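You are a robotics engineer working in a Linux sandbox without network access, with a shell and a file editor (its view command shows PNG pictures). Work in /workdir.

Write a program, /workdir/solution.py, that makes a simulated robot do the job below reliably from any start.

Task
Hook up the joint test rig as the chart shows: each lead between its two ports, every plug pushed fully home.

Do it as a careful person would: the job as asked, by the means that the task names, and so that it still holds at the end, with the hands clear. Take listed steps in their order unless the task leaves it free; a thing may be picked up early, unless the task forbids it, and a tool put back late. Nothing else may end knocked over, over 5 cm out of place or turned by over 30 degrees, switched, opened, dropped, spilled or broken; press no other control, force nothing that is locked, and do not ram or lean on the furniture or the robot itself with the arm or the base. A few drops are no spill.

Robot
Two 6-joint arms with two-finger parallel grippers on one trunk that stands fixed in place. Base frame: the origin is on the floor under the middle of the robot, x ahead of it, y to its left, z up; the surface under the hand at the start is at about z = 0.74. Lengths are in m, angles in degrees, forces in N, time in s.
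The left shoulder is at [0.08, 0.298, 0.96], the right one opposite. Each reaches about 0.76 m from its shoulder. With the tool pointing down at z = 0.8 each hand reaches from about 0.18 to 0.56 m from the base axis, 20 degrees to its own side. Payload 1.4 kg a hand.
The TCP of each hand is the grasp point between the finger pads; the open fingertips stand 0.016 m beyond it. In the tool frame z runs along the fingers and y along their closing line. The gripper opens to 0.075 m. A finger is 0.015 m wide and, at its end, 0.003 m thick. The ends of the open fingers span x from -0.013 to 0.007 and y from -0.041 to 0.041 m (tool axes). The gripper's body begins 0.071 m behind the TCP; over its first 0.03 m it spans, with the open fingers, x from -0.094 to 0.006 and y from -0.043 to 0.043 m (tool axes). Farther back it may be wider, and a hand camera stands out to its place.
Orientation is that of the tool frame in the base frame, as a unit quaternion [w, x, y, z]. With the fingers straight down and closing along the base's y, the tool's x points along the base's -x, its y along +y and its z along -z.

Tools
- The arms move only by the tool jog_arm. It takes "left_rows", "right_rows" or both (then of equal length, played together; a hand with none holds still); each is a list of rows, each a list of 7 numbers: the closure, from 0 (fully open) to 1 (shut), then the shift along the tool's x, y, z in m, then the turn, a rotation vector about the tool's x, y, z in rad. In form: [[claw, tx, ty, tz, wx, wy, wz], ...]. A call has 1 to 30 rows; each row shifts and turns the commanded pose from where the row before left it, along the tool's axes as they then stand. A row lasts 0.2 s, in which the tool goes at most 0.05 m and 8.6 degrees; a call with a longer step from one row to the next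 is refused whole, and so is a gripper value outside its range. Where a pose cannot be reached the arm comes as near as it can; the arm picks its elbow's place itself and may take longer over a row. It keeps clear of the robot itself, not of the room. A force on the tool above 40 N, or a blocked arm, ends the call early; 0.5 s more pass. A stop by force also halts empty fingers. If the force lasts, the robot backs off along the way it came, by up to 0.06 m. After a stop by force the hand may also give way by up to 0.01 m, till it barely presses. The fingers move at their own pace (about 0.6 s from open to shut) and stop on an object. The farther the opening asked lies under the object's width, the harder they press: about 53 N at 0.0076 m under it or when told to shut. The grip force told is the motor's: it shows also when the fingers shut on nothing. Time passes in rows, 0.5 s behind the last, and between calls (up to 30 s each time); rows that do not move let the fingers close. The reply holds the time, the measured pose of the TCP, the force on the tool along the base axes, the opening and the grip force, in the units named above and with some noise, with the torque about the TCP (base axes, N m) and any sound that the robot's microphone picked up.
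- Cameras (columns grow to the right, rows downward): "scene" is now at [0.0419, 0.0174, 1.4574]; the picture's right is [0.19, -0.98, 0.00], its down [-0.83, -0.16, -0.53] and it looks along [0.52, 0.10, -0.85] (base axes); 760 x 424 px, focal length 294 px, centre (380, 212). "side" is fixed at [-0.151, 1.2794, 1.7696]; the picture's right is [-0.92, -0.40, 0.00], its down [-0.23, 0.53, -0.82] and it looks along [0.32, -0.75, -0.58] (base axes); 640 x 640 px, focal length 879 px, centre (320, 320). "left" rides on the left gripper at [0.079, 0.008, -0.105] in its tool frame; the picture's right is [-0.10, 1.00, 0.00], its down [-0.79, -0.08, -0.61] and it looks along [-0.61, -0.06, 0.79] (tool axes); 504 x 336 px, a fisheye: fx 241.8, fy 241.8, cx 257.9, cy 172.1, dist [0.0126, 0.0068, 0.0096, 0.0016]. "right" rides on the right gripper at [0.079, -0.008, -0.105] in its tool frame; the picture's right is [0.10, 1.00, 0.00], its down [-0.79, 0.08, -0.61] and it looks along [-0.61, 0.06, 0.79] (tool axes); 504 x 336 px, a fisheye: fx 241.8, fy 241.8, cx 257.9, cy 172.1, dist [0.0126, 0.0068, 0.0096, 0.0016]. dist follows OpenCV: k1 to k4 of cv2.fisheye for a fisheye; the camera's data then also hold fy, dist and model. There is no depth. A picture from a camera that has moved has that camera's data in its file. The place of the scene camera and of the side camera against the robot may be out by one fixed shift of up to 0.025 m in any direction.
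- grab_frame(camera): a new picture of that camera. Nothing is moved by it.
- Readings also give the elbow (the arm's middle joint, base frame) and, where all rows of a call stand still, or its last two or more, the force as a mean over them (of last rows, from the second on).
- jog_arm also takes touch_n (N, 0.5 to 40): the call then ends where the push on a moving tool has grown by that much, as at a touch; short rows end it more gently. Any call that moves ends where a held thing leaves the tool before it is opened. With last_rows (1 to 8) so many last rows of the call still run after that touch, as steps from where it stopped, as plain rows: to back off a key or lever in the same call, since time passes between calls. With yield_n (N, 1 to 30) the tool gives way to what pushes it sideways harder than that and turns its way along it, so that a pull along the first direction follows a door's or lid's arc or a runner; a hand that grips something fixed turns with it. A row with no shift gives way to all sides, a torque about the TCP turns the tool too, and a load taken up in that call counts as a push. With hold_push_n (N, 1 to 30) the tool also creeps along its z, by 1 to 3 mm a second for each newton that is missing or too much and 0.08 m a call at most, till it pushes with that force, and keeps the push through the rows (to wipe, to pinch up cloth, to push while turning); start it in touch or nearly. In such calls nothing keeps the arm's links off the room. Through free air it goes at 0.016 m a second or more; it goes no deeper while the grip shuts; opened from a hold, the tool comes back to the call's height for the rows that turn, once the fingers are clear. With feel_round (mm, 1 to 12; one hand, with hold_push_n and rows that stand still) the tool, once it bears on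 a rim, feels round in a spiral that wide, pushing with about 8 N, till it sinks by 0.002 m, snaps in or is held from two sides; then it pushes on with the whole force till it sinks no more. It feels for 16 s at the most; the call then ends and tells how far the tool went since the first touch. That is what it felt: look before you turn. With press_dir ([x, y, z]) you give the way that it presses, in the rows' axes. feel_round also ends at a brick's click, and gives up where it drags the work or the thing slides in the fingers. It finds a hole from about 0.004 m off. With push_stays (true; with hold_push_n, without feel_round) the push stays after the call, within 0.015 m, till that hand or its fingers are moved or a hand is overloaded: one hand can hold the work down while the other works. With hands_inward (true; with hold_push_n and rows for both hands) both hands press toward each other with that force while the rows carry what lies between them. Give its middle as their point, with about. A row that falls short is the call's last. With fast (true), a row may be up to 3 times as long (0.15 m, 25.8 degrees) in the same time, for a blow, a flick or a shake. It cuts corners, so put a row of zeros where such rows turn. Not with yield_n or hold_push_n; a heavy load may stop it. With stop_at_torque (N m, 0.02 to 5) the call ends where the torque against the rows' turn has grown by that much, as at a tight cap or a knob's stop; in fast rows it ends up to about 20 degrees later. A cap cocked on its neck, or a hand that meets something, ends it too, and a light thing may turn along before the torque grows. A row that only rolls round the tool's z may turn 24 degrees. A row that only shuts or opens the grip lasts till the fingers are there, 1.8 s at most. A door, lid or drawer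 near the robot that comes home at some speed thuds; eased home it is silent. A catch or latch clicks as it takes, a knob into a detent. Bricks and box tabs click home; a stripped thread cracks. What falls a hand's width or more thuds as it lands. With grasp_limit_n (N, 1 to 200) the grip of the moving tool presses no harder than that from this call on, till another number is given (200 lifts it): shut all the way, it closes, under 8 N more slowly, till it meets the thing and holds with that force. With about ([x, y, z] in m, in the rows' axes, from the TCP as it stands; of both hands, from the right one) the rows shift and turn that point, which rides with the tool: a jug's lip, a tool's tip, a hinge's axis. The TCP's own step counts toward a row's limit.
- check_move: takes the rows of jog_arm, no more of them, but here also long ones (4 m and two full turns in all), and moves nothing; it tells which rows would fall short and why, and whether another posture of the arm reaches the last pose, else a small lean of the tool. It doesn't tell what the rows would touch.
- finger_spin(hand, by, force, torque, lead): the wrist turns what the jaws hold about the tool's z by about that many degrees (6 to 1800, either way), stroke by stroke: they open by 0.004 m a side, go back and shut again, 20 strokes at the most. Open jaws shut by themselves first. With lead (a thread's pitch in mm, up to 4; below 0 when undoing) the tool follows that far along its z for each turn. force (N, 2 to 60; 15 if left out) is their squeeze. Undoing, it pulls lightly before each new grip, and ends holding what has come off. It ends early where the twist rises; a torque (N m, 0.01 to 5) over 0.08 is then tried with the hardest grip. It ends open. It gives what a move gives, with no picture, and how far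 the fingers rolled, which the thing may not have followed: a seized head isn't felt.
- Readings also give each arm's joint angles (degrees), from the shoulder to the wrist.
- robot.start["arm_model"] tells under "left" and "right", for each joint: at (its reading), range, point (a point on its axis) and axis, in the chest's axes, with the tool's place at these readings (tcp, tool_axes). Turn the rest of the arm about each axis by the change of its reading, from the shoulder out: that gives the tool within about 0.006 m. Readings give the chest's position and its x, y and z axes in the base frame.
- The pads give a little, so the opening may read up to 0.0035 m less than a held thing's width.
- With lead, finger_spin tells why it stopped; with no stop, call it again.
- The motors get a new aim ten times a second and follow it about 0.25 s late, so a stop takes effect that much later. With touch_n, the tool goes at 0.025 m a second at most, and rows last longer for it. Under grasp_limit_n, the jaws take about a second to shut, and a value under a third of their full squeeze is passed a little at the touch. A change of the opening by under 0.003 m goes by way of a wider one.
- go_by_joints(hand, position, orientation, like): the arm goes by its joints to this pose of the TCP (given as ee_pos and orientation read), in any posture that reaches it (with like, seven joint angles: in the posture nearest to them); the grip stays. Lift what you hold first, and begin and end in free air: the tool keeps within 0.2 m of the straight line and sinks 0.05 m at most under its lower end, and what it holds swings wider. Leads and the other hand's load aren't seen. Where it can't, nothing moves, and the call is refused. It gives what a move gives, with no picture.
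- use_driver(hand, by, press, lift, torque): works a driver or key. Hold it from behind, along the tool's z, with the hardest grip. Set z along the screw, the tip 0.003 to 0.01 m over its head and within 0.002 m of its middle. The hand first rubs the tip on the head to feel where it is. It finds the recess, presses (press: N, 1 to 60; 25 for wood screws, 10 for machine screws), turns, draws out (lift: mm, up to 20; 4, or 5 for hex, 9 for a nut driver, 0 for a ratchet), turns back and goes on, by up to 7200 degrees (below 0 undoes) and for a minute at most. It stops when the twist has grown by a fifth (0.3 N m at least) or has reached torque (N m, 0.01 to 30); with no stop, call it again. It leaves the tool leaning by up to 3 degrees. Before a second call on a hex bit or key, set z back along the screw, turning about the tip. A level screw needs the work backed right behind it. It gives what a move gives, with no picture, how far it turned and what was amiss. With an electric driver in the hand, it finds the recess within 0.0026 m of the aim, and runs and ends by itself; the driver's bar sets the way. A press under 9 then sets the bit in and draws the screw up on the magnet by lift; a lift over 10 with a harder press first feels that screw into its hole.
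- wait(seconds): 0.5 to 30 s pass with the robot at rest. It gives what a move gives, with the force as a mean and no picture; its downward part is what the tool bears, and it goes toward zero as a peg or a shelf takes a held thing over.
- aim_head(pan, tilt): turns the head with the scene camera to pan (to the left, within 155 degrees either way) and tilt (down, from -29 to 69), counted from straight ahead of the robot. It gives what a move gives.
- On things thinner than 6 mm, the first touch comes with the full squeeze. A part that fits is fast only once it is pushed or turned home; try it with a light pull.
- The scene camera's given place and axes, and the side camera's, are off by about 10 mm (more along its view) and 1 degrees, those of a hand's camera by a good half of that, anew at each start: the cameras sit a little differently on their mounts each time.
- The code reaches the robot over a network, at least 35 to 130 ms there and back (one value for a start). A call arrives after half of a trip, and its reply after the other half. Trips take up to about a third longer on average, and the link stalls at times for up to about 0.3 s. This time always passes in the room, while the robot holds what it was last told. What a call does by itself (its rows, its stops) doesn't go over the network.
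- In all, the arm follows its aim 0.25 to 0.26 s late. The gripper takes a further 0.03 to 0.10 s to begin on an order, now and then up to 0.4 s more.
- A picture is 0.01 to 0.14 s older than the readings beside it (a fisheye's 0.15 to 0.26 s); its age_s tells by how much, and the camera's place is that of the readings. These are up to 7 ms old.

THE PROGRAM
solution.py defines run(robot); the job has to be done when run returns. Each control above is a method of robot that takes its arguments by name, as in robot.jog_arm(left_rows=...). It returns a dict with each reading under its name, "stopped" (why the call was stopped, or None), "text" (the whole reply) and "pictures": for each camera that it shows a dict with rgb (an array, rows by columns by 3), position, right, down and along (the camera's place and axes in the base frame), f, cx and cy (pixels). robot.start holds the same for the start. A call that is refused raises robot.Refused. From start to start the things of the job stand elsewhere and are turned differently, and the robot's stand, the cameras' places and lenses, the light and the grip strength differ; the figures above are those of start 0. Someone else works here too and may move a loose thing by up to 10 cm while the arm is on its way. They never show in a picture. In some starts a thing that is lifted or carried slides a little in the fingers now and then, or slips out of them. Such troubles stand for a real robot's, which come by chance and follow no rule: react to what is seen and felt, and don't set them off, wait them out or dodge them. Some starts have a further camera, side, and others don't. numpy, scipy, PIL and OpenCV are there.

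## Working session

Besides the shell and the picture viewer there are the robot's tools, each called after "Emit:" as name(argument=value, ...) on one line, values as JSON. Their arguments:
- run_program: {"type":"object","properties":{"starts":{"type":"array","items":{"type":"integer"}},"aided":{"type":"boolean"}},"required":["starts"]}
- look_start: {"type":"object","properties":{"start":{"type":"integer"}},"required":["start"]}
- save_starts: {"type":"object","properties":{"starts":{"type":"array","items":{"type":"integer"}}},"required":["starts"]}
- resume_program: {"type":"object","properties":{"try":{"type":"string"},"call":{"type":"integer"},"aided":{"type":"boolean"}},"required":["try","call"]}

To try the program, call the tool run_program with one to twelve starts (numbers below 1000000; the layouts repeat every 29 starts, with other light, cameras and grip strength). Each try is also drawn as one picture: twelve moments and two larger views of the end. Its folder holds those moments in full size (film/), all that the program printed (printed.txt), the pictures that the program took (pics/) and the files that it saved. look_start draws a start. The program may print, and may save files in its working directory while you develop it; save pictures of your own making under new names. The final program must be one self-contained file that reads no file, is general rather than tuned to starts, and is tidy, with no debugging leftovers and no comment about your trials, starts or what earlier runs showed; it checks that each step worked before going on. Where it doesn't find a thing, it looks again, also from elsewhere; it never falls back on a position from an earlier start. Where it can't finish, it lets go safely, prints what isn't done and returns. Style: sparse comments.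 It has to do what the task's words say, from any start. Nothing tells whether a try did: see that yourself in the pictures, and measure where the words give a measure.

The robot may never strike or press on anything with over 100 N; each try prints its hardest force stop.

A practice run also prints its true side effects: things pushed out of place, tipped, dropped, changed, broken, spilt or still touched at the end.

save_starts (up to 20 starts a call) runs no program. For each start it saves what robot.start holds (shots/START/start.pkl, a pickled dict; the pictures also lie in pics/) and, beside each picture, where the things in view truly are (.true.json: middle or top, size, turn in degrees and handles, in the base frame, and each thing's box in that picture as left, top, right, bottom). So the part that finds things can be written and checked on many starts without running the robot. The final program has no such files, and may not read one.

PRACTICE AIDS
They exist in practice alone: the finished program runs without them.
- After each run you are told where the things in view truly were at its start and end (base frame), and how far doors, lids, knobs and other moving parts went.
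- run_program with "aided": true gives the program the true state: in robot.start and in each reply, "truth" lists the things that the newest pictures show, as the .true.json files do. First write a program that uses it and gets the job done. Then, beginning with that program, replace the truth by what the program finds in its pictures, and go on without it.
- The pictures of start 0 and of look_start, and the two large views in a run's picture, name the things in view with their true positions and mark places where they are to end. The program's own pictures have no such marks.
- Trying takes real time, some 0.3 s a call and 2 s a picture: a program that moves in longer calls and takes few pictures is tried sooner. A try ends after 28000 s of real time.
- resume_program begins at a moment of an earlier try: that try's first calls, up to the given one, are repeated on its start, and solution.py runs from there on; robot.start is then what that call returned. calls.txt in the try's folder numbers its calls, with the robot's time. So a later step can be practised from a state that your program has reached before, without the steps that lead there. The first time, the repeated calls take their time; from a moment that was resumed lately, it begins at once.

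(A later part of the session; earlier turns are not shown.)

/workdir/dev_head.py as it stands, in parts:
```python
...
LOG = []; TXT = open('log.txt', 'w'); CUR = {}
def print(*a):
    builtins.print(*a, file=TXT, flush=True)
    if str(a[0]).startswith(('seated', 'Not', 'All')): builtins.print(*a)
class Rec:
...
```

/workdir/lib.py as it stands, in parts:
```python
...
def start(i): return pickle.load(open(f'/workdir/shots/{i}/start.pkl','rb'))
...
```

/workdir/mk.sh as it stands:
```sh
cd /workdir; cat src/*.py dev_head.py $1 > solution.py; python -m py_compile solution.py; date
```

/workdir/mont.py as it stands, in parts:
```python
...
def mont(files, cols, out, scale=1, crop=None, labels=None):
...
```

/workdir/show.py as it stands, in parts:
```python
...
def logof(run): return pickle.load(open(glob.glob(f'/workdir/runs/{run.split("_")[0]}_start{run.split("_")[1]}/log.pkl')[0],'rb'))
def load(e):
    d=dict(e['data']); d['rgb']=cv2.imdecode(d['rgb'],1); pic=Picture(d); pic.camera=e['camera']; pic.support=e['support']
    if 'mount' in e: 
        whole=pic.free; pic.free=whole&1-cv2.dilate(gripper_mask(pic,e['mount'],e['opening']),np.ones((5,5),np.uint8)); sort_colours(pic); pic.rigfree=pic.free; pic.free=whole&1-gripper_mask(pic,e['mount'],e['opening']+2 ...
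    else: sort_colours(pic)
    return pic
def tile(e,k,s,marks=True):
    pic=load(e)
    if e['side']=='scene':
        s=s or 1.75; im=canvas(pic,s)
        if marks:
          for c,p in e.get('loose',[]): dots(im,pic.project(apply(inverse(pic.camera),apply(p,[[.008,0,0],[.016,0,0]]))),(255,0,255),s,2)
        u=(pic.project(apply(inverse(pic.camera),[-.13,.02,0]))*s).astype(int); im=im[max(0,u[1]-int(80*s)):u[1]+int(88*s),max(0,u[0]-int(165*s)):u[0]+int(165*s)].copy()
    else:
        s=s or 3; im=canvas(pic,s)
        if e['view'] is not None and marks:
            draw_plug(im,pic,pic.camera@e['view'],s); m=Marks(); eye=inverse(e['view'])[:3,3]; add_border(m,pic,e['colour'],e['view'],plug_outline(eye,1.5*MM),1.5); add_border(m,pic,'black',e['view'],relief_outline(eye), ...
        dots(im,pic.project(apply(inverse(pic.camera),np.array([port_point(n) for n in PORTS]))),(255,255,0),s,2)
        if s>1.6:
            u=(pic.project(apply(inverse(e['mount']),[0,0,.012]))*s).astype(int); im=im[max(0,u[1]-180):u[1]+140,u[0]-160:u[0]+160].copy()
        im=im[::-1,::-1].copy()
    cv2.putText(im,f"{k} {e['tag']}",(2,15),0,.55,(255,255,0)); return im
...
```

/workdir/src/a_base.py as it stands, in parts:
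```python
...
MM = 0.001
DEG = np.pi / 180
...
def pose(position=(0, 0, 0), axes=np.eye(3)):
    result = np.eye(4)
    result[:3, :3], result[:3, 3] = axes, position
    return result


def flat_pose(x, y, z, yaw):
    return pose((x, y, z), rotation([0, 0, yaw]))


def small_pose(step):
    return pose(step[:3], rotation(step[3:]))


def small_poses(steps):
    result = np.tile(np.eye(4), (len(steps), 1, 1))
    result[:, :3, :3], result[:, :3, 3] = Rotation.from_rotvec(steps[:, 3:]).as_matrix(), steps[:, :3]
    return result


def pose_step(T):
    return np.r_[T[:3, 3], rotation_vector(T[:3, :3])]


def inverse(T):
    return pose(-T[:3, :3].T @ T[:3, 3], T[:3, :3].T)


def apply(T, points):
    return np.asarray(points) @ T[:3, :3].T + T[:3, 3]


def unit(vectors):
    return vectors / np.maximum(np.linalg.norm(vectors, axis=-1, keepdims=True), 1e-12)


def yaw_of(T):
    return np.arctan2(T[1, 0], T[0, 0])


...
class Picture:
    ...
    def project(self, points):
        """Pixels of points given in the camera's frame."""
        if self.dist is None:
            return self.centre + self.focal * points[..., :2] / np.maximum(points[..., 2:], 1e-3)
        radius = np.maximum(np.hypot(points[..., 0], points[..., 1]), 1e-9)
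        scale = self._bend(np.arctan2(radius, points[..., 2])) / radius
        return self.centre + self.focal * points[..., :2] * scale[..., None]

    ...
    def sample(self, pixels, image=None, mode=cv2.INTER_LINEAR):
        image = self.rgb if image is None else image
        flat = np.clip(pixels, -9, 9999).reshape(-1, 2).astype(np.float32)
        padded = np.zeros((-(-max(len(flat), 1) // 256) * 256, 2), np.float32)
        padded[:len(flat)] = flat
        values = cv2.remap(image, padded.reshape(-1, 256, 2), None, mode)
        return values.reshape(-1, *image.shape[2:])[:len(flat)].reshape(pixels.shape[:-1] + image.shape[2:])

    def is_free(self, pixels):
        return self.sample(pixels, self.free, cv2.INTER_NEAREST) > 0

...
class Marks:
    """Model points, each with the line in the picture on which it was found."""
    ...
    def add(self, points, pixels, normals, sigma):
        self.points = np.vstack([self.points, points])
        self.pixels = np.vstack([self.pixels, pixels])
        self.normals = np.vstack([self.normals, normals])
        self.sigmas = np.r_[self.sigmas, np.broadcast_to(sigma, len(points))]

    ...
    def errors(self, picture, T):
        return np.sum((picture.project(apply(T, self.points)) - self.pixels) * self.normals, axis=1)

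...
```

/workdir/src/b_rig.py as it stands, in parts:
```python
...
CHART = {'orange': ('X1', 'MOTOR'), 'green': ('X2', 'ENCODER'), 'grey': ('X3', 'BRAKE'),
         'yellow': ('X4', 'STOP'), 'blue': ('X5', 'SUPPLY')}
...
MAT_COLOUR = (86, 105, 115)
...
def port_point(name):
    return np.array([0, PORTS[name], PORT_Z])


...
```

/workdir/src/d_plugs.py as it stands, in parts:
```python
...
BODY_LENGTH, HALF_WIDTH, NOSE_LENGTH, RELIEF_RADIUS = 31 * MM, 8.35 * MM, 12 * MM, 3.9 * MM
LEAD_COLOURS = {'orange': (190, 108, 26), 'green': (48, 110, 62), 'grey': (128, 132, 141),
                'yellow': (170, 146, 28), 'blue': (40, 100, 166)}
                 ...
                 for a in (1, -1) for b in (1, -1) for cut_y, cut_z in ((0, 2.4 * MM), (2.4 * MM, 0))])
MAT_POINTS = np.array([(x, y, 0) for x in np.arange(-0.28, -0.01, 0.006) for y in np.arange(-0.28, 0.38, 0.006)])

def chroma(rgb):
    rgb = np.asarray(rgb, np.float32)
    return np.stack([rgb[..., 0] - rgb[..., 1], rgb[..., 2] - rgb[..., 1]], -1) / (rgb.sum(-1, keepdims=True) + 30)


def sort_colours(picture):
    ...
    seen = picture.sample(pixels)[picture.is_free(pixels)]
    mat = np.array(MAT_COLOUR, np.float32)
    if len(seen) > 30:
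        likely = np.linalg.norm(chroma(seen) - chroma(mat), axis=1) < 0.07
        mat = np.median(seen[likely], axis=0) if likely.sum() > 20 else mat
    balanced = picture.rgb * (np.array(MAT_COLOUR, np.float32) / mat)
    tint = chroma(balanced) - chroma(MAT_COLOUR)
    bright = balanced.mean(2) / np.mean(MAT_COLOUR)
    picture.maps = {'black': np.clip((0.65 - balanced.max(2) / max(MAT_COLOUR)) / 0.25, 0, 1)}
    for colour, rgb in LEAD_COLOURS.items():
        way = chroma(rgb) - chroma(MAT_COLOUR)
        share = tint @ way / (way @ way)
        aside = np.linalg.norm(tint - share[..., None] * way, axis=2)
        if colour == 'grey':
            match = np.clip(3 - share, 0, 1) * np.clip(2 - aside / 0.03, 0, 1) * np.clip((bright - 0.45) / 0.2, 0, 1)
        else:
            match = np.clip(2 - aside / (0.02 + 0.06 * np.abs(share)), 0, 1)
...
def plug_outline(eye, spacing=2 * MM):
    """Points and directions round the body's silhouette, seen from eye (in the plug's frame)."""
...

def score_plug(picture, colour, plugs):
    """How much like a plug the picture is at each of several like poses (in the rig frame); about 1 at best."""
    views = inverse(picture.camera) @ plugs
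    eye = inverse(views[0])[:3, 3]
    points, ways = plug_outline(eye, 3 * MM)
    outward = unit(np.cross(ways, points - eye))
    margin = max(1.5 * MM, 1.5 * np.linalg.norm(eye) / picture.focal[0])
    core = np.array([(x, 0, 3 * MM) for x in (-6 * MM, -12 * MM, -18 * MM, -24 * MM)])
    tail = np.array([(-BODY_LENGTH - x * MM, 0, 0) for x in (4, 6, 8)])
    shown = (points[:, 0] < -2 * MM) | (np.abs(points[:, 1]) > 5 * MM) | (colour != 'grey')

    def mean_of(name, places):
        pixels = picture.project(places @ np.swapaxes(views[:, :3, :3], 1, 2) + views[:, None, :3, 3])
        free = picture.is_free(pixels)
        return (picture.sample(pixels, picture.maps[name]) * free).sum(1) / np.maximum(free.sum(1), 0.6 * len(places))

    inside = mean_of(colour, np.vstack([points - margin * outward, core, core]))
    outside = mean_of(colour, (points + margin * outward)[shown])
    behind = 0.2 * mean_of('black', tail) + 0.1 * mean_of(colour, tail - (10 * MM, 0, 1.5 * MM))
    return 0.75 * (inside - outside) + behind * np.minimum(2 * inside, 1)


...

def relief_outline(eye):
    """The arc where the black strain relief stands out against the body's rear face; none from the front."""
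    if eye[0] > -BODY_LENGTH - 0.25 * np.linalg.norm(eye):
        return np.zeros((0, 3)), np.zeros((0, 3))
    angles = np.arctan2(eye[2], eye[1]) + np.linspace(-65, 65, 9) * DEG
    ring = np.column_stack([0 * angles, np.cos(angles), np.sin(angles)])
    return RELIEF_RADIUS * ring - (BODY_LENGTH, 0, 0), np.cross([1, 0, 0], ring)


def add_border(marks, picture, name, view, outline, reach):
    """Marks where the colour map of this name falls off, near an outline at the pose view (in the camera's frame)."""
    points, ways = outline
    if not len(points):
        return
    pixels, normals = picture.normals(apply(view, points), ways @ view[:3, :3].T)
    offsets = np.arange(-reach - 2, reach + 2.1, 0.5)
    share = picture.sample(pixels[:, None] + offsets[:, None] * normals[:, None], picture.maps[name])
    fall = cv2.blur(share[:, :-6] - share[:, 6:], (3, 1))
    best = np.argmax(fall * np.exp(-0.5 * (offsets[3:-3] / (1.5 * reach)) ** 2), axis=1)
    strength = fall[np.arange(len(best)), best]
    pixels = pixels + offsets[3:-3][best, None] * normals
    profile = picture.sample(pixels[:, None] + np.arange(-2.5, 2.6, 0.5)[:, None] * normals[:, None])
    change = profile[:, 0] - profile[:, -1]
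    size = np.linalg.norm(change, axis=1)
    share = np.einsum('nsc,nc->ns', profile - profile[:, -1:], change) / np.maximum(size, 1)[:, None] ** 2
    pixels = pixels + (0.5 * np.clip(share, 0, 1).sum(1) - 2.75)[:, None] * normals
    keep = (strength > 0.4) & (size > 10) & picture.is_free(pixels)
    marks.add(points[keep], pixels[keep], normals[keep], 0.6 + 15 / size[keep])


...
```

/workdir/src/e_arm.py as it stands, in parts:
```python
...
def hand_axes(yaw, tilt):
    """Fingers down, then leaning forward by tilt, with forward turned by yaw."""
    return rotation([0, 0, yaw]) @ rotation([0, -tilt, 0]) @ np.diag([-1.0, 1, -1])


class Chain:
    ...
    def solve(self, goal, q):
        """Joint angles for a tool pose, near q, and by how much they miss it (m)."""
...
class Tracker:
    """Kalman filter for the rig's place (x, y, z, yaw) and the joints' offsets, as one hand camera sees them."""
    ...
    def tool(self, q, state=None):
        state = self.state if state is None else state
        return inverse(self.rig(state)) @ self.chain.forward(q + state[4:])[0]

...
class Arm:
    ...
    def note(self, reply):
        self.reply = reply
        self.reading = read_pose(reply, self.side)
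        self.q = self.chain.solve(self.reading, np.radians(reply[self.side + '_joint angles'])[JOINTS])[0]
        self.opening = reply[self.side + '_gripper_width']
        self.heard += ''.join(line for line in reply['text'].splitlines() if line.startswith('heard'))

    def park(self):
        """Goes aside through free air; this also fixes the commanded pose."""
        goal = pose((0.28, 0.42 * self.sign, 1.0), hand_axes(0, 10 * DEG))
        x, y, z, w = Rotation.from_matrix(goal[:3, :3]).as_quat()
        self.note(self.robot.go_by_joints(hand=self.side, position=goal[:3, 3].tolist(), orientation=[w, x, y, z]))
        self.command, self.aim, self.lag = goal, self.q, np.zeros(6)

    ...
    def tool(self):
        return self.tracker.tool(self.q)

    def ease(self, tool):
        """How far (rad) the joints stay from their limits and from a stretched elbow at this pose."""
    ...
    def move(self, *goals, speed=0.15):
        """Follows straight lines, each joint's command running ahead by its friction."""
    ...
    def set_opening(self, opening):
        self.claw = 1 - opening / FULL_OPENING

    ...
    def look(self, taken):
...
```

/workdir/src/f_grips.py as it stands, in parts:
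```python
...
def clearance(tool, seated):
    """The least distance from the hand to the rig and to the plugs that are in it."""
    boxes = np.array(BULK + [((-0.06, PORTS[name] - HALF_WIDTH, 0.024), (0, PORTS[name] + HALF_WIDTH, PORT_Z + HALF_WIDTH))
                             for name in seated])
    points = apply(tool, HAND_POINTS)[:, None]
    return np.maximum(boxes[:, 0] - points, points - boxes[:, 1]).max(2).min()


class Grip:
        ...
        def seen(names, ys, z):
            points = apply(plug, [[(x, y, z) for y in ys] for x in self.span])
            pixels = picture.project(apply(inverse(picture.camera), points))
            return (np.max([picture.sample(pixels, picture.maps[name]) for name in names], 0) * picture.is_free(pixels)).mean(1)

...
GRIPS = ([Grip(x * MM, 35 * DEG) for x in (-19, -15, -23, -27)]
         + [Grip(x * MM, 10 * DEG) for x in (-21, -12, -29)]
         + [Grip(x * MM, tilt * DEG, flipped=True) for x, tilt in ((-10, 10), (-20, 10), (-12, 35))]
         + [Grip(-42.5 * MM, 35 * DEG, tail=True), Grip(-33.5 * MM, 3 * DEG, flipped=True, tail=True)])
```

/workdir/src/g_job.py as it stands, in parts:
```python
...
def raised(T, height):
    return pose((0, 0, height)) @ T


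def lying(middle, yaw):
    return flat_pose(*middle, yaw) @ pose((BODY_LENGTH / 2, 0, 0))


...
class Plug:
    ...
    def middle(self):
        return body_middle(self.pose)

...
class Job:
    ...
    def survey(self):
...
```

View /workdir/v/a.png

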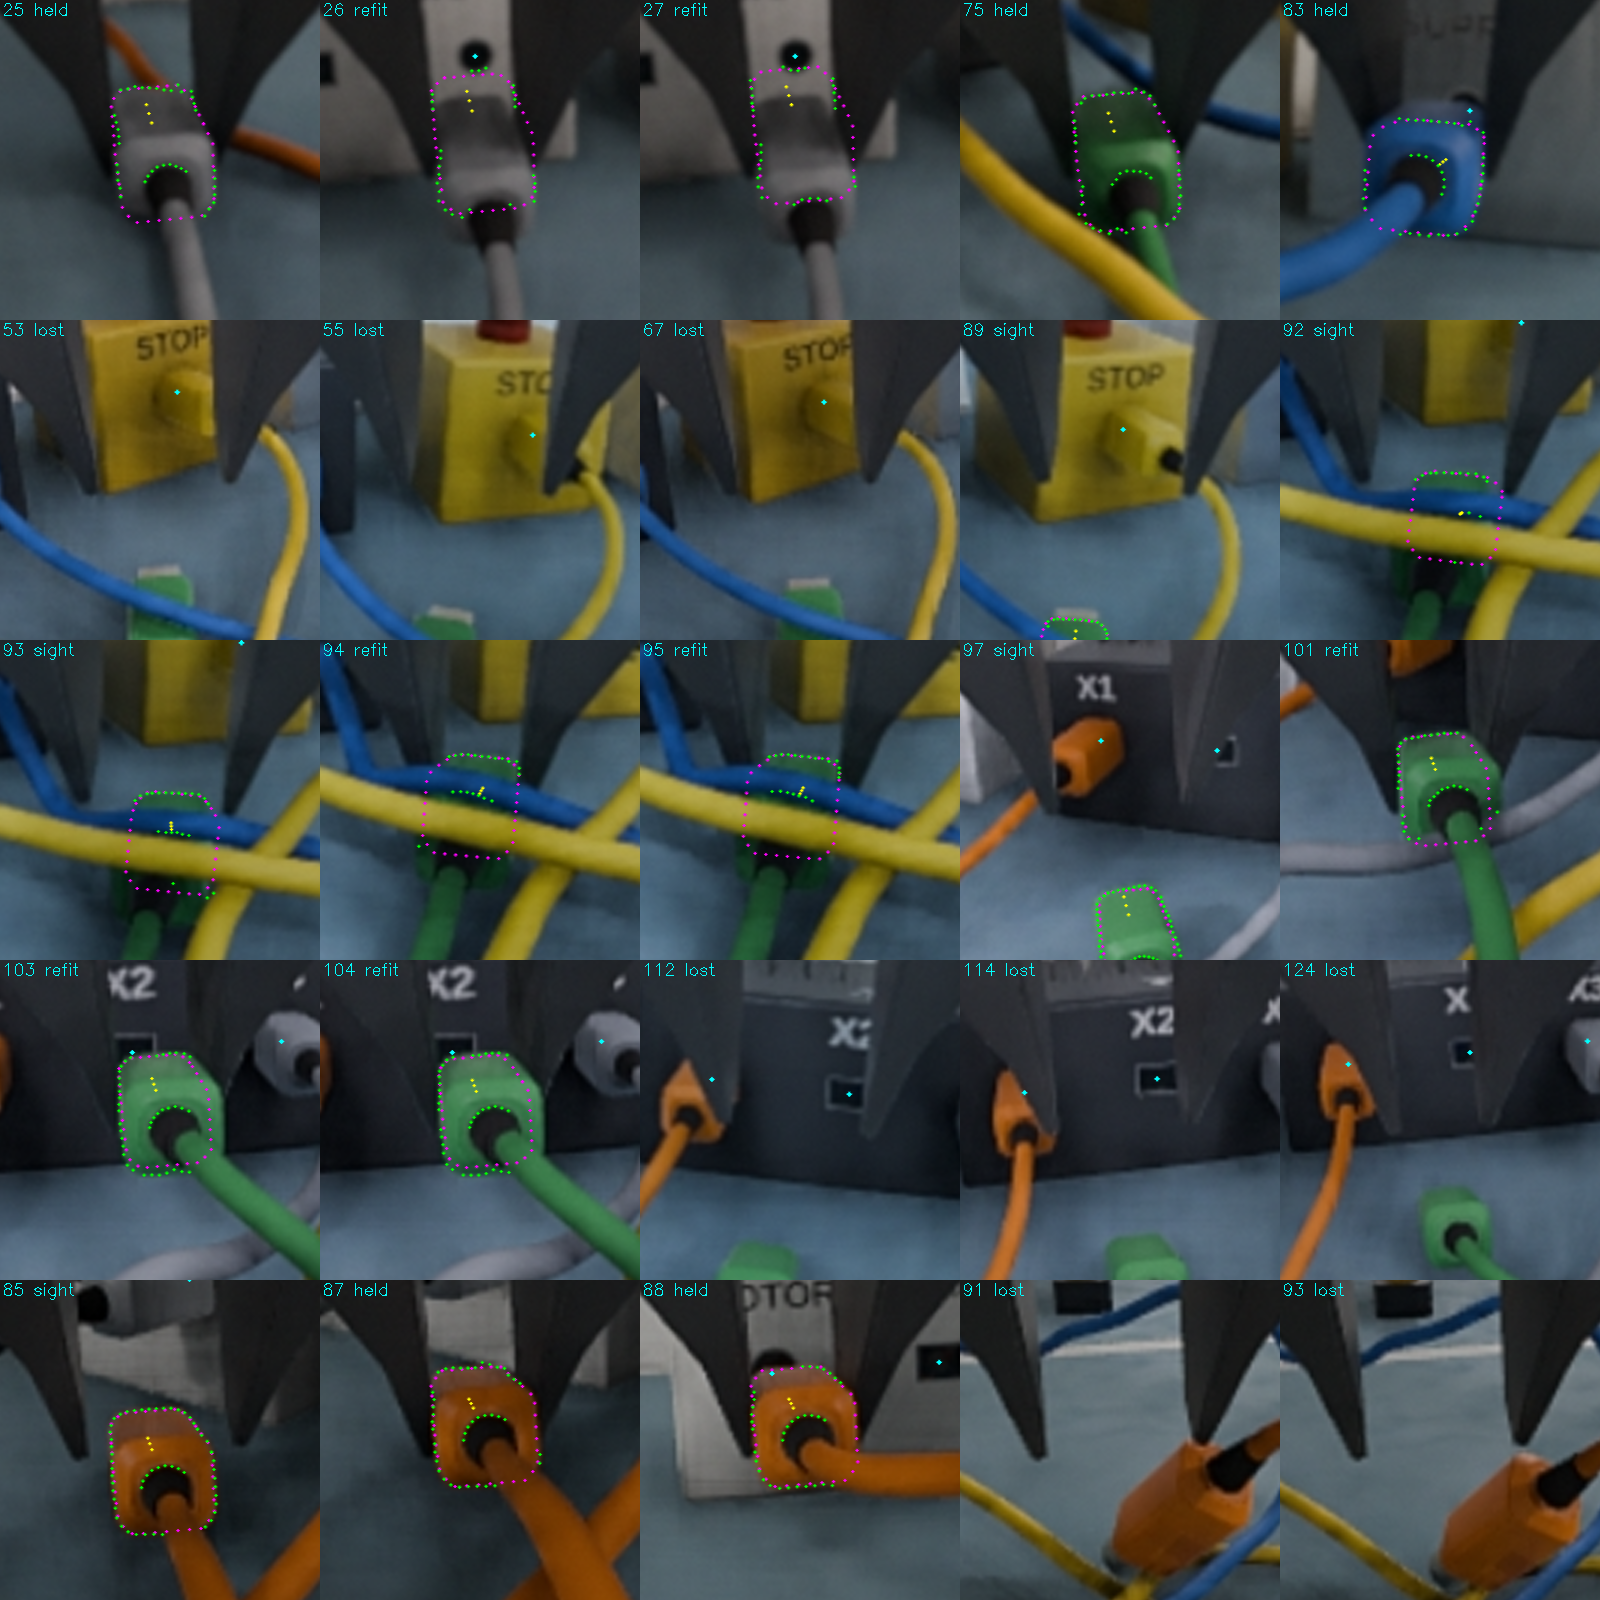

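```bash
cd /workdir && cat > dev5.py <<'E'

import os, glob
class Again:
    def __init__(s, robot, start): s.robot = robot; s.Refused = robot.Refused; s.start = start
    def __getattr__(s, k): return getattr(s.robot, k)
def resumed(robot, run, call):
    """Job as it stood in an earlier try."""
    L = [e for e in pickle.load(open(f'/workdir/runs/{run}/log.pkl', 'rb')) if e['call'] <= call + 1]
    st = pickle.load(open(f'/workdir/shots/{int(run.split("start")[1])}/start.pkl', 'rb'))
    CUR['rec'] = rec = Rec(Again(robot, st)); job = Job(rec)
    job.head = L[0]['camera']; job.seated = set(L[-1]['seated'])
    for a in job.arms:
        e = [e for e in L if e['side'] == a.side][-1]
        a.tracker = Tracker(a.chain, flat_pose(*e['state'][:4])); a.tracker.state = e['state'].copy(); a.tracker.locked = True
        a.tracker.covariance = np.diag([2 * MM, 2 * MM, 1 * MM, 0.3 * DEG] + [0.4 * DEG] * 3 + [0.7 * DEG] * 3) ** 2
        a.park()
    return job
E
cat > dev6.py <<'E'
def run(robot):
    job = resumed(robot, RUN, CALL)
    try:
        job.survey()
        for side, x, y, yaw in SPOTS:
            arm = job.arms[side]; arm.set_opening(40 * MM)
            arm.move(pose((x + 0.03, y, 0.19), hand_axes(0, 0)), pose((x + 0.03, y, 0.11), hand_axes(0, 0)), speed=0.2)
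            note('top', arm.look(job.seated))
            arm.set_opening(27 * MM)
            arm.move(raised(lying((x, y, HALF_WIDTH), yaw * DEG) @ GRIPS[0].tool, 0.06))
            note('oblique', arm.look(job.seated))
            arm.move(raised(arm.tool(), 0.1)); arm.park()
    finally: pickle.dump(LOG, open('log.pkl', 'wb'))
E
for i in 0 5 6 9 16; do tail -1 runs/016_start$i/calls.txt; done
echo "RUN, CALL, SPOTS = '016_start6', 461, [(0, -0.06, 0.32, 35), (0, -0.06, 0.2, 0), (0, -0.06, 0.02, 0), (1, -0.06, -0.2, 0)]" > dev_a.py; sh mk.sh "dev5.py dev6.py dev_a.py"
```

```text
406 635.9 s grab_frame
450 725.2 s go_by_joints
462 724.4 s go_by_joints
437 708.8 s grab_frame
408 685.9 s go_by_joints
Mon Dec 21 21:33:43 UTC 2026
```

Emit:
resume_program(try="016_start6", call=461, aided=true)

```text
start 6: the program crashed; ended at 725 s after 3 calls; force stops 0; side effects: none; picture: runs/017_start6/film.png
truly, at the start (base frame, m): orange lead middle [0.27, 0.127, 0.745]; orange plug middle [0.379, 0.179, 0.748], turned -85.0 degrees; orange plug middle [0.411, 0.111, 0.748], turned -87.0 degrees; green lead middle [0.362, -0.035, 0.744]; green plug middle [0.49, 0.002, 0.748], turned -92.0 degrees; green plug middle [0.488, -0.078, 0.748], turned -92.0 degrees; grey lead middle [0.301, 0.218, 0.745]; grey plug middle [0.424, 0.286, 0.748], turned -73.0 degrees; grey plug middle [0.425, 0.2, 0.748], turned -80.0 degrees; yellow lead middle [0.346, -0.337, 0.744]; yellow plug middle [0.448, -0.252, 0.748], turned -68.0 degrees; yellow plug middle [0.478, -0.326, 0.748], turned -68.0 degrees; blue lead middle [0.355, 0.106, 0.744]; blue plug middle [0.494, 0.104, 0.748], turned -103.0 degrees; blue plug middle [0.461, 0.049, 0.748], turned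 -98.0 degrees; manifold middle [0.308, -0.448, 0.746], turned -80.0 degrees
truly, at the end (base frame, m): orange lead middle [0.414, 0.173, 0.756]; orange plug middle [0.534, 0.273, 0.775], turned -87.0 degrees; orange plug middle [0.533, 0.096, 0.775], turned -88.0 degrees; green lead middle [0.388, 0.031, 0.75]; green plug middle [0.533, 0.053, 0.775], turned -89.0 degrees; green plug middle [0.484, -0.046, 0.748], turned -104.0 degrees; grey lead middle [0.383, 0.185, 0.751]; grey plug middle [0.453, 0.289, 0.748], turned -60.0 degrees; grey plug middle [0.533, 0.184, 0.775], turned -90.0 degrees; yellow lead middle [0.426, -0.098, 0.761]; yellow plug middle [0.532, -0.17, 0.775], turned -93.0 degrees; yellow plug middle [0.533, -0.035, 0.775], turned -89.0 degrees; blue lead middle [0.428, -0.171, 0.773]; blue plug middle [0.533, -0.271, 0.775], turned -90.0 degrees; blue plug middle [0.533, -0.079, 0.775], turned -90.0 degrees; manifold middle [0.308, -0.448, 0.746], turned -80.0 degrees
Traceback (most recent call last):
  File "solution.py", line 1380, in run
    arm.move(pose((x + 0.03, y, 0.19), hand_axes(0, 0)), pose((x + 0.03, y, 0.11), hand_axes(0, 0)), speed=0.2)
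    ~~~~~~~~^^^^^^^^^^^^^^^^^^^^^^^^^^^^^^^^^^^^^^^^^^^^^^^^^^^^^^^^^^^^^^^^^^^^^^^^^^^^^^^^^^^^^^^^^^^^^^^^^^^
  File "solution.py", line 806, in move
    for q in self.path(goal, speed):
             ~~~~~~~~~^^^^^^^^^^^^^
  File "solution.py", line 798, in path
    raise Trouble('out of reach')
<run_path>.Trouble: out of reach
```

```bash
cd /workdir && cat > t21.py <<'E'
from show import *
class R: pass
r=R(); r.start=start(6); j=Job(r); L=logof('016_6')
a=j.arms[0]; a.tracker=Tracker(a.chain,flat_pose(*L[1]['state'][:4])); print(L[1]['state'][:4], np.degrees(a.chain.limits).T)
print('x  y : ease for (z,tilt)')
opts=[(z,t) for z in (0.08,0.11,0.14,0.19) for t in (0,10,20,30)]; print(opts)
for x in (-0.2,-0.12,-0.05):
  for y in (0.32,0.1,-0.1,-0.17):
    out=[]
    for z,t in opts:
        yaw=0.6*np.arctan2(y-0.298,x+0.47)
        T=pose((0,0,z),hand_axes(yaw,t*DEG)); cam=T@a.mount; ray=T[:3,:3]@np.array([-np.sin(15*DEG),0,np.cos(15*DEG)])
        hit=cam[:3,3]+ray*(0.008-cam[2,3])/ray[2]; T[:2,3]+=np.array([x,y])-hit[:2]
        out.append(f'{a.ease(T)/DEG:4.0f}{"!" if clearance(T,())<0.01 else " "}')
    print(x,y,''.join(out))
E
python t21.py
```

```text
[0.57 0.02 0.74 0.03] [[-148.  -88.    2.  -88.    2. -118.]
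 [ 173.  118.  175.   88.  178.  118.]]
x  y : ease for (z,tilt)
[(0.08, 0), (0.08, 10), (0.08, 20), (0.08, 30), (0.11, 0), (0.11, 10), (0.11, 20), (0.11, 30), (0.14, 0), (0.14, 10), (0.14, 20), (0.14, 30), (0.19, 0), (0.19, 10), (0.19, 20), (0.19, 30)]
-0.2 0.32   42   56   44   31   36   51   43   28   31   44   43   28   21   33   42   31 
-0.2 0.1   31   48   59   45   29   46   57   41   25   41   55   39   16   31   43   39 
-0.2 -0.1  -57  -19   16   37  -57  -12   21   44  -57   -9   25   49  -57   -8   28   52 
-0.2 -0.17  -57  -57  -32   13  -57  -57  -13   22  -57  -57   -4   29  -57  -57    3   36 
-0.12 0.32   21!  41   58   50   21   42   60   46   20   39   55   43   13   30   44   42 
-0.12 0.1   -4   24   43   60   -3   26   47   58   -4   27   49   54   -9   26   42   51 
-0.12 -0.1  -57  -57  -20   17  -57  -57   -7   26  -57  -57    1   33  -57  -57    7   40 
-0.12 -0.17  -57  -57  -57  -21  -57  -57  -57   -1  -57  -57  -57   10  -57  -57  -57   21 
-0.05 0.32  -33!  13!  35   54  -57   16   40   60  -57   17   43   59  -57   18   42   55 
-0.05 0.1  -57! -14   19   41  -57   -8   25   48  -57   -4   29   53  -57   -3   32   55 
-0.05 -0.1  -57! -57  -57  -17  -57  -57  -57    2  -57  -57  -57   12  -57  -57  -57   24 
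-0.05 -0.17  -57! -57! -57  -57  -57  -57  -57  -57  -57  -57  -57  -28  -57  -57  -57   -1 
```

```bash
cd /workdir && cat > t19.py <<'E'
from show import *
ims=[]
for run,k in (('016_6',122),('016_5',78),('016_0',20),('016_16',72)):
    L=logof(run); e=L[k]; pic=load(e)
    s=7
    u=(pic.project(apply(inverse(pic.camera),[-.1,.33,0]))).astype(int)
    sl=(slice(u[1]-28,u[1]+28),slice(u[0]-30,u[0]+30))
    ims.append(cv2.resize(pic.raw[...,::-1][sl],None,fx=s,fy=s,interpolation=cv2.INTER_CUBIC))
    m=np.dstack([pic.maps['grey'],pic.maps['grey'],pic.maps['black']])*255
    ims.append(cv2.resize(np.clip(m,0,255).astype(np.uint8)[sl],None,fx=s,fy=s,interpolation=cv2.INTER_NEAREST))
    g=pic.rgb.mean(2); f=lambda p: pic.sample(pic.project(apply(inverse(pic.camera),np.array(p))),g).round()
    mat=np.median(f(MAT_POINTS)); print(run,mat,'table',f([[-.1,.47,0]])/mat, [ (f(apply(p,[[-.015,0,.008]]))/mat) for c,p in e['loose'] if c=='grey'])
    print((f([[-.2,y,0] for y in np.arange(-.33,-.47,-.004)])/mat).round(1))
mont(ims,4,'v/a.png')
E
python t19.py
```

```text
016_6 97.0 table [1.65] [array([1.8], dtype=float32)]
[1.4 1.4 1.4 1.4 1.4 1.4 1.5 1.8 1.8 1.8 1.5 1.4 1.4 1.4 1.4 1.4 1.4 1.4 1.4 1.4 1.4 1.3 1.1 0.9 0.8 0.8 1.4 1.7 1.6 1.3 1.  0.6 0.4 0.4 0.4]
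016_5 101.0 table [1.68] [array([1.44], dtype=float32)]
[1.  1.  1.1 1.1 1.1 1.1 1.5 1.5 1.5 1.4 1.1 1.1 1.1 1.1 1.1 1.1 1.1 1.1 1.1 1.1 1.1 1.1 1.  1.  0.9 0.9 0.9 1.  1.  0.9 0.9 0.9 0.9 0.8 0.7]
016_0 95.0 table [1.18] [array([1.26], dtype=float32)]
[0.9 0.9 0.9 0.9 1.  1.2 1.4 1.4 1.4 1.4 1.1 1.1 1.1 1.1 1.1 1.1 1.1 1.2 1.2 1.2 1.2 1.1 1.1 0.9 0.7 0.8 1.  1.1 1.1 1.  1.  1.  0.9 0.9 0.8]
016_16 95.0 table [1.56] [array([1.24], dtype=float32)]
[1.2 1.2 1.2 1.2 1.2 1.5 1.7 1.7 1.7 1.4 1.3 1.3 1.3 1.3 1.3 1.3 1.3 1.3 1.3 1.2 1.2 1.1 1.1 1.1 1.1 1.2 1.4 1.3 1.1 0.9 0.9 0.8 0.7 0.6 0.6]
```

View /workdir/v/a.png

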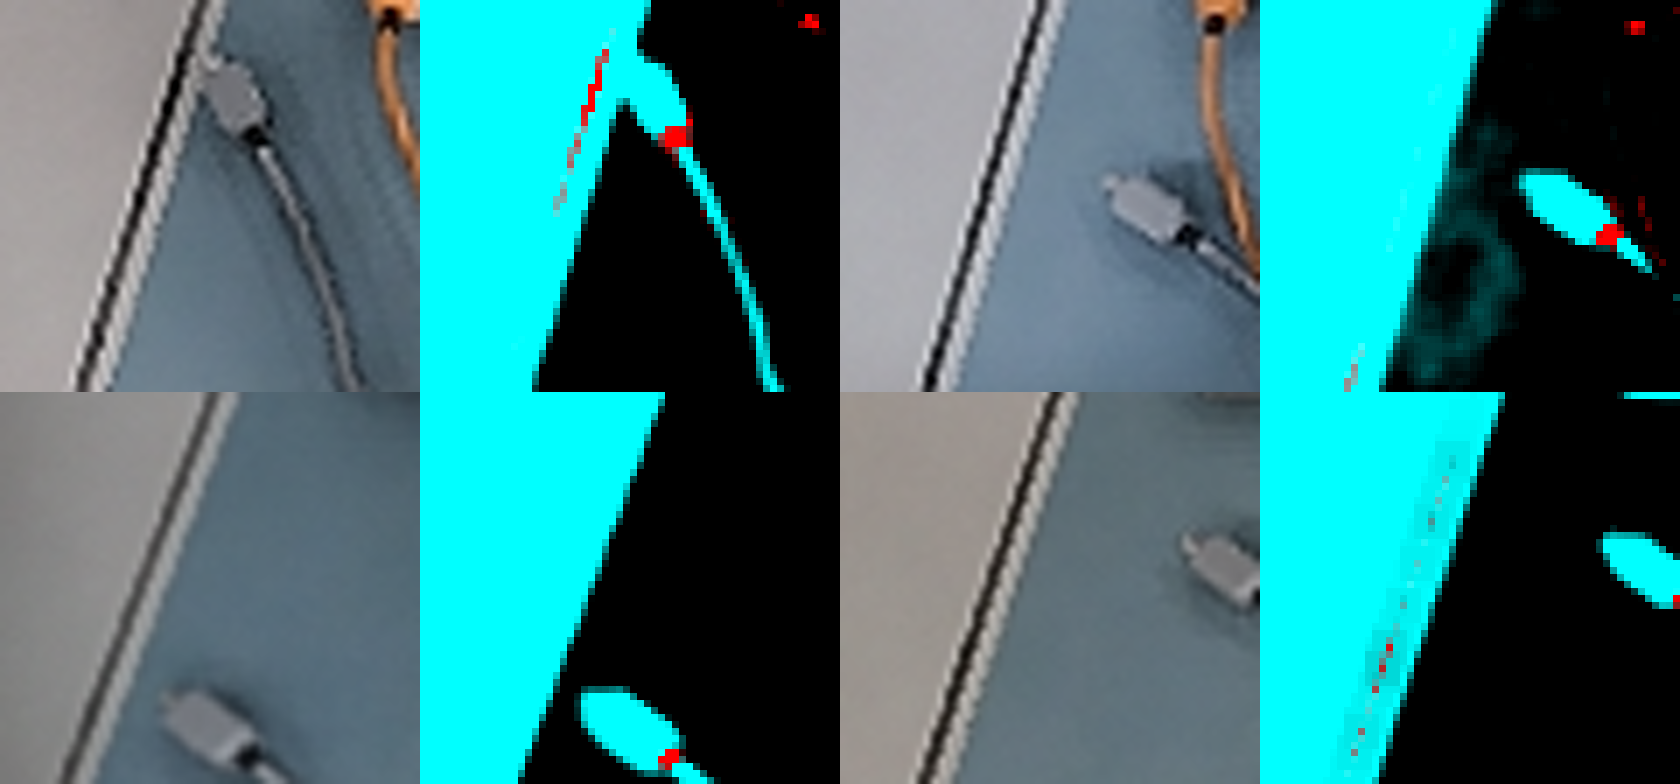

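```bash
cd /workdir && cat > t19.py <<'E'
from show import *
def shares(pic,pts):
    pixels = pic.project(apply(inverse(pic.camera), MAT_POINTS)); seen = pic.sample(pixels)[pic.is_free(pixels)]
    mat=np.array(MAT_COLOUR,np.float32); likely = np.linalg.norm(chroma(seen) - chroma(mat), axis=1) < 0.07; mat=np.median(seen[likely],axis=0)
    px=pic.project(apply(inverse(pic.camera),np.array(pts))); c=pic.sample(px)[pic.is_free(px)]*np.array(MAT_COLOUR)/mat
    if not len(c): return np.nan
    way=chroma(LEAD_COLOURS['grey'])-chroma(MAT_COLOUR); return np.round(np.median((chroma(c)-chroma(MAT_COLOUR))@way/(way@way)),2)
for run in ('016_0','016_5','016_6','016_9','016_16'):
    L=logof(run); pic=load(L[0])
    print(run,'head plug',[float(shares(pic,apply(p,[[x,0,.008] for x in (-.01,-.015,-.02)]))) for c,p in L[0]['loose'] if c=='grey'],'table',shares(pic,[[-.1,.48,0],[-.15,.48,0]]),'BRAKE',shares(pic,[[0,.2,.02],[0,.24,.02]]))
    for e in [e for e in L if e['colour']=='grey' and e['tag'] in('sight','held')][:7:2]:
        pic=load(e); p=pic.camera@e['view']
        print('    ',e['tag'],'top',shares(pic,apply(p,[[x,0,.008] for x in (-.01,-.015,-.02)])),'rear',shares(pic,apply(p,[[-.031,y,.004] for y in (-.005,.005)])),'table',shares(pic,[[-.1,.48,0],[0,.48,0]]),'BRAKE',shares(pic,[[0,.2,.02],[0,.24,.02],[0,.16,.05]]))
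E
python t19.py
```

```text
016_0 head plug [1.090000033378601, 1.090000033378601] table 1.42 BRAKE 1.29
     sight top 1.14 rear 1.09 table 1.43 BRAKE 1.31
     sight top 1.08 rear 1.05 table 1.42 BRAKE 1.27
     held top 1.16 rear 1.02 table nan BRAKE 1.03
     held top 1.11 rear 1.07 table nan BRAKE 1.07
016_5 head plug [1.100000023841858, 1.2000000476837158] table 1.5 BRAKE 1.37
     sight top 1.04 rear 0.92 table 1.34 BRAKE 1.21
     sight top 0.96 rear 0.88 table 1.4 BRAKE 1.24
     held top 1.02 rear 0.99 table nan BRAKE 1.29
     held top 0.99 rear 1.06 table nan BRAKE 1.35
016_6 head plug [1.0800000429153442, 1.1699999570846558] table 1.43 BRAKE 1.32
     sight top 1.09 rear 1.08 table 1.38 BRAKE 1.26
     sight top 1.07 rear 1.1 table 1.32 BRAKE 1.26
     held top 1.16 rear 1.07 table nan BRAKE 1.16
     held top 1.12 rear 1.15 table nan BRAKE 1.25
016_9 head plug [1.1399999856948853, 1.159999966621399] table 1.44 BRAKE 1.28
     sight top 1.17 rear 1.09 table 1.47 BRAKE 1.49
     sight top 1.05 rear 1.01 table 1.41 BRAKE 1.28
     sight top 1.09 rear 1.0 table nan BRAKE 1.26
     sight top 1.09 rear 1.0 table nan BRAKE 1.37
016_16 head plug [1.100000023841858, 1.1200000047683716] table 1.41 BRAKE 1.29
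     sight top 1.15 rear 1.11 table 1.47 BRAKE 1.29
     sight top 1.08 rear 1.02 table 1.37 BRAKE 1.2
     held top 1.32 rear 1.15 table nan BRAKE 1.42
     held top 1.22 rear 1.2 table nan BRAKE 1.45
```

```bash
cd /workdir && cp -r src src_v2 && python - <<'E'
p='src/d_plugs.py'; s=open(p).read()
a=s.index('def score_plug'); b=s.index('def relief_outline')
s=s[:a]+'''def layers(picture, colour):
    """Four maps in one: this lead, the other leads, black, and the log of brightness."""
    if colour not in picture.layers:
        others = np.max([picture.maps[name] for name in LEAD_COLOURS if name != colour], axis=0)
        picture.layers[colour] = np.dstack([picture.maps[colour], others, picture.maps['black'], np.log(picture.rgb.mean(2) + 20)])
    return picture.layers[colour]


def score_plug(picture, colour, plugs):
    """How much like a plug the picture is at each of several like poses (in the rig frame); 1 at best."""
    views = inverse(picture.camera) @ plugs
    eye = inverse(views[0])[:3, 3]
    points, ways = plug_outline(eye, 3 * MM)
    outward = unit(np.cross(ways, points - eye)) * max(1.5 * MM, 1.5 * np.linalg.norm(eye) / picture.focal[0])
    sides = (points[:, 0] < -2 * MM) | (np.abs(points[:, 1]) > 5 * MM) | (colour != 'grey')
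    axis = np.array([(-6, 0, 6), (-12, 0, 6), (-18, 0, 6), (-24, 0, 6), (-34, 0, 0), (-36, 0, 0), (-38, 0, 0), (-46, 0, -1), (-49, 0, -1)])
    places = np.vstack([points - outward, points + outward, points + 3 * outward, axis * MM])
    pixels = picture.project(places @ np.swapaxes(views[:, :3, :3], 1, 2) + views[:, None, :3, 3])
    values = picture.sample(pixels, layers(picture, colour))
    values[~picture.is_free(pixels), :3] = (0, 1, 0)
    inner, outer, far, core, relief, cable = np.split(values, np.cumsum([len(points)] * 3 + [4, 3]), axis=1)
    own, hidden = np.concatenate([inner, core, core], axis=1)[..., :2].mean(1).T
    # On a ground of the plug's own tint, a step in brightness has to do as its border.
    step = np.clip(np.abs(inner[..., 3] - outer[..., 3]) / 0.12 - 0.4, 0, 1)
    spill = (outer[..., 0] * (1 - far[..., 0] * step))[:, sides].mean(1)
    dark = np.maximum(relief[..., 2], 0.4 * relief[..., 1] * (1 - relief[..., 0])).mean(1)
    return (own + 0.7 * np.minimum(hidden, np.minimum(own, 1 - own)) - spill) * (0.55 + 0.37 * dark + 0.08 * cable[..., 0].mean(1))


def seek_plug(picture, colour, point, pivot=-BODY_LENGTH / 2, shifts=(0, -3, 3, -6, 6, -9, 9)):
    """The best level plug of this colour that has x = pivot on its axis near point: (score, pose)."""
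    def best_of(point, yaws, shifts):
        offsets = np.array(list(itertools.product(shifts, repeat=2))) * MM
        found = []
        for yaw in yaws:
            plugs = np.tile(flat_pose(*point, yaw) @ pose((-pivot, 0, 0)), (len(offsets), 1, 1))
            plugs[:, :2, 3] += offsets
            scores = score_plug(picture, colour, plugs)
            found.append((scores.max(), plugs[np.argmax(scores)]))
        return max(found, key=lambda item: item[0])

    score, plug = best_of(point, np.arange(0, 360, 15) * DEG, shifts)
    if score < 0.25:
        return score, plug
    return best_of(apply(plug, (pivot, 0, 0)), yaw_of(plug) + np.arange(-12, 13, 4) * DEG, (0, -1, 1, -2, 2, -3, 3))


def search_plug(picture, colour, plug, covariance, random):
    """The likeliest pose near plug, whose shift and turn about its middle have this covariance."""
    information = np.linalg.inv(covariance)
    best, top = np.zeros(6), -1
    for scale in (1.2, 0.5, 0.2):
        batches = best + scale * random.multivariate_normal(np.zeros(6), covariance, (30, 60))
        batches[:, :, 3:] = batches[:, :1, 3:]
        batches[0] = best + (batches[0] - batches[0, 0])
        for steps in batches:
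            scores = score_plug(picture, colour, plug @ MIDDLE @ small_poses(steps) @ inverse(MIDDLE))
            scores -= 0.008 * np.einsum('ni,ij,nj->n', steps, information, steps)
            if scores.max() > top:
                best, top = steps[np.argmax(scores)], scores.max()
    return plug @ MIDDLE @ small_pose(best) @ inverse(MIDDLE)


def body_middle(plug):
    return (plug @ MIDDLE)[:3, 3]


def find_plugs(picture, colour):
    """All that might be lying plugs of a colour in the picture, as (score, pose), the best first."""
    x, y = np.meshgrid(np.arange(-0.36, -0.005, 2 * MM), np.arange(-0.42, 0.54, 2 * MM), indexing='ij')
    grid = np.stack([x, y, np.full_like(x, HALF_WIDTH)], -1)
    pixels = picture.project(apply(inverse(picture.camera), grid))
    own, _, black, _ = cv2.split(picture.sample(pixels, layers(picture, colour)) * picture.is_free(pixels)[..., None])

    def blur(image, sigma):
        return cv2.GaussianBlur(image, (0, 0), sigma)

    def peaks(image, least):
        found = np.argwhere((image == cv2.dilate(image, np.ones((9, 9)))) & (image > least))
        return [grid[tuple(peak)] for peak in sorted(found, key=lambda peak: -image[tuple(peak)])[:7]]

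    found = [seek_plug(picture, colour, point) for point in peaks(blur(own, 3) - 0.7 * blur(own, 9), 0.25)]
    reliefs = (blur(black, 1.2) - 2 * blur(black, 5)) * np.minimum(5 * blur(own, 5), 1)
    found += [seek_plug(picture, colour, point, -BODY_LENGTH - 5 * MM, (0, -2, 2)) for point in peaks(reliefs, 0.12)]
    plugs = []
    for score, plug in sorted(found, key=lambda item: -item[0]):
        if score > 0.35 and all(np.linalg.norm(body_middle(plug) - body_middle(p)) > 16 * MM for _, p in plugs):
            plugs.append((score, plug))
    return plugs


'''+s[b:]
s=s.replace("MAT_POINTS = ","MIDDLE = pose((-BODY_LENGTH / 2, 0, 0))\nMAT_POINTS = ",1)
s=s.replace("    picture.maps = {'black'","    picture.layers = {}\n    picture.maps = {'black'")
a=s.index('def add_border')
s=s[:a]+'''def add_border(marks, picture, colour, layer, view, outline, reach):
    """Marks where one of a lead's layers falls off, near an outline at the pose view (in the camera's frame).

    Gives how many points of the outline are not hidden."""
    points, ways = outline
    if not len(points):
        return 0
    pixels, normals = picture.normals(apply(view, points), ways @ view[:3, :3].T)
    offsets = np.arange(-reach - 2, reach + 2.1, 0.5)
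    values = picture.sample(pixels[:, None] + offsets[:, None] * normals[:, None], layers(picture, colour))
    share, bright = values[..., layer], values[..., 3]
    ground = picture.sample(pixels + (reach + 5) * normals, layers(picture, colour))[:, layer, None] * (layer == OWN)
    step = np.clip(np.abs(bright[:, :-6] - bright[:, 6:]) / 0.25, 0, 0.8)
    fall = cv2.blur(share[:, :-6] - share[:, 6:] * (1 - ground * step), (3, 1))
    best = np.argmax(fall * np.exp(-0.5 * (offsets[3:-3] / (1.5 * reach)) ** 2), axis=1)
    strength = fall[np.arange(len(best)), best]
    cables = np.max([picture.maps[name] for name in LEAD_COLOURS if name not in (colour, 'grey')], axis=0)
    shown = (picture.sample(pixels - 1.5 * normals, cables) < 0.5) & picture.is_free(pixels)
    pixels = pixels + offsets[3:-3][best, None] * normals
    profile = picture.sample(pixels[:, None] + np.arange(-2.5, 2.6, 0.5)[:, None] * normals[:, None])
    change = profile[:, 0] - profile[:, -1]
    size = np.linalg.norm(change, axis=1)
    share = np.einsum('nsc,nc->ns', profile - profile[:, -1:], change) / np.maximum(size, 1)[:, None] ** 2
    pixels = pixels + (0.5 * np.clip(share, 0, 1).sum(1) - 2.75)[:, None] * normals
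    keep = (strength > 0.4) & (size > 10) & shown & picture.is_free(pixels)
    marks.add(points[keep], pixels[keep], normals[keep], 0.6 + 15 / size[keep])
    return shown.sum()


def fit_plug(picture, colour, view, prior, start=None, reaches=(4, 2.5, 1.5)):
    """Refines a plug's pose in the camera's frame; prior is the covariance of its shift and turn about its middle.

    Gives the pose, its covariance, and the shares of the body's and of the relief's outline that were met."""
    def model(step):
        return view @ MIDDLE @ small_pose(step) @ inverse(MIDDLE)

    x = np.zeros(6) if start is None else pose_step(inverse(view @ MIDDLE) @ start @ MIDDLE)
    for reach in reaches:
        marks, eye = Marks(), inverse(model(x))[:3, 3]
        body = plug_outline(eye, 1.5 * MM)
        shown = add_border(marks, picture, colour, OWN, model(x), body, reach)
        count = len(marks.points)
        add_border(marks, picture, colour, BLACK, model(x), relief_outline(eye), reach)
        x, covariance = marks.solve(picture, model, x, prior, 1.2 * reach, swell=0.3)
    met = np.abs(marks.errors(picture, model(x))) < 1
    return model(x), covariance, met[:count].sum() / max(shown, 0.6 * len(body[0])), met[count:].sum() / 9
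'''
s=s.replace("MIDDLE = pose(","OWN, OTHERS, BLACK = range(3)\nMIDDLE = pose(",1)
open(p,'w').write(s)
s=open('show.py').read()
s=s.replace("add_border(m,pic,e['colour'],e['view'],","add_border(m,pic,e['colour'],OWN,e['view'],").replace("add_border(m,pic,'black',e['view'],","add_border(m,pic,e['colour'],BLACK,e['view'],")
open('show.py','w').write(s)
E
cat > t22.py <<'E'
from show import *
# head detections against the truth
def check(run):
    L=logof(run); rig=flat_pose(*[e for e in L if e['side']=='left'][5]['state'][:4]); out=[]; seen=set()
    for k,e in enumerate(L):
        if e['tag']!='survey': continue
        key=(len(e['seated']),tuple(np.round([t['centre'][1] for t in e['truth'] if 'plug' in t['name']],2)))
        if key in seen: continue
        seen.add(key); pic=load(e)
        for colour,ports in CHART.items():
            if set(ports)<=e['seated']: continue
            tr=[np.array(t['centre']) for t in e['truth'] if t['name']==colour+' plug']
            tr=[t-OFF[run] for t in tr]; tr=[t for t in tr if not(abs(t[2]-.035)<.004 and t[0]>-.025)]
            eye=pic.camera[:3,3]; f=[(s,p) for s,p in find_plugs(pic,colour) if not any(np.linalg.norm(np.cross(unit(body_middle(p)-eye),body_middle(pose(port_point(q)))-eye))<.014 for q in e['seated']&set(ports))]
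            d=lambda p,t: np.linalg.norm(np.cross(unit(body_middle(p)-eye),t-eye))
            for t in tr:
                s=max([s for s,p in f if d(p,t)<.014],default=0); out.append((1,s,run,k,colour,(t*1e3).round()))
            out+=[(0,s,run,k,colour,(body_middle(p)*1e3).round()) for s,p in f if all(d(p,t)>=.014 for t in tr)]
    return out
OFF={'016_0':(.55,.108,.74),'016_5':(.5,.009,.74),'016_6':(.55,.009,.74),'016_9':(.55,.109,.74),'016_16':(.55,.059,.74)}
if __name__=='__main__':
    from multiprocessing import Pool
    t=time.time(); out=sum(Pool(2).map(check,list(OFF)),[]); print(time.time()-t)
    print('true',np.percentile([o[1] for o in out if o[0]],[2,5,10,25,50,90]),'false',len([o for o in out if not o[0]]),np.percentile([o[1] for o in out if not o[0]],[50,90,99,100]))
    for o in sorted([o for o in out if o[0]],key=lambda o:o[1])[:16]: print(round(o[1],2),*o[2:],end='; ')
    print(); print()
    for o in sorted([o for o in out if not o[0]],key=lambda o:-o[1])[:16]: print(round(o[1],2),*o[2:],end='; ')
E
python t22.py
```

```text
81.95921182632446
true [0.52 0.56 0.62 0.8  0.88 0.96] false 573 [0.49 0.58 0.87 0.87]
0 016_5 66 green [-148. -178.    8.]; 0 016_5 78 green [-148. -178.    8.]; 0 016_5 88 green [-148. -178.    8.]; 0.36 016_5 52 green [-148. -178.    8.]; 0.38 016_0 111 blue [-94. -92.   9.]; 0.47 016_9 42 blue [-130.  -31.    8.]; 0.51 016_0 81 blue [-92. 169.  10.]; 0.53 016_5 96 green [-148. -185.    8.]; 0.53 016_0 85 blue [-92. 169.  10.]; 0.55 016_0 95 blue [-92. 168.  10.]; 0.55 016_9 38 grey [-146.  119.    9.]; 0.56 016_9 52 grey [-146.  119.    9.]; 0.56 016_9 70 grey [-146.  119.    9.]; 0.56 016_5 105 green [ -26. -106.    8.]; 0.56 016_9 28 grey [-146.  119.    9.]; 0.56 016_9 56 grey [-146.  119.    9.]; 

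0.87 016_5 40 grey [-295. -354.    8.]; 0.87 016_5 66 grey [-295. -354.    8.]; 0.87 016_5 0 grey [-296. -355.    8.]; 0.87 016_5 30 grey [-295. -354.    8.]; 0.87 016_5 52 grey [-294. -355.    8.]; 0.87 016_5 10 grey [-294. -355.    8.]; 0.87 016_5 20 grey [-296. -354.    8.]; 0.87 016_5 78 grey [-294. -355.    8.]; 0.72 016_5 52 grey [-57. 525.   8.]; 0.67 016_5 78 grey [-159.  351.    8.]; 0.67 016_5 10 grey [-39. 528.   8.]; 0.67 016_16 30 grey [-315.  505.    8.]; 0.67 016_5 0 grey [-195.  351.    8.]; 0.67 016_5 52 grey [-238.  351.    8.]; 0.67 016_5 30 grey [-231.  351.    8.]; 0.66 016_5 40 grey [-238.  351.    8.]; 
```

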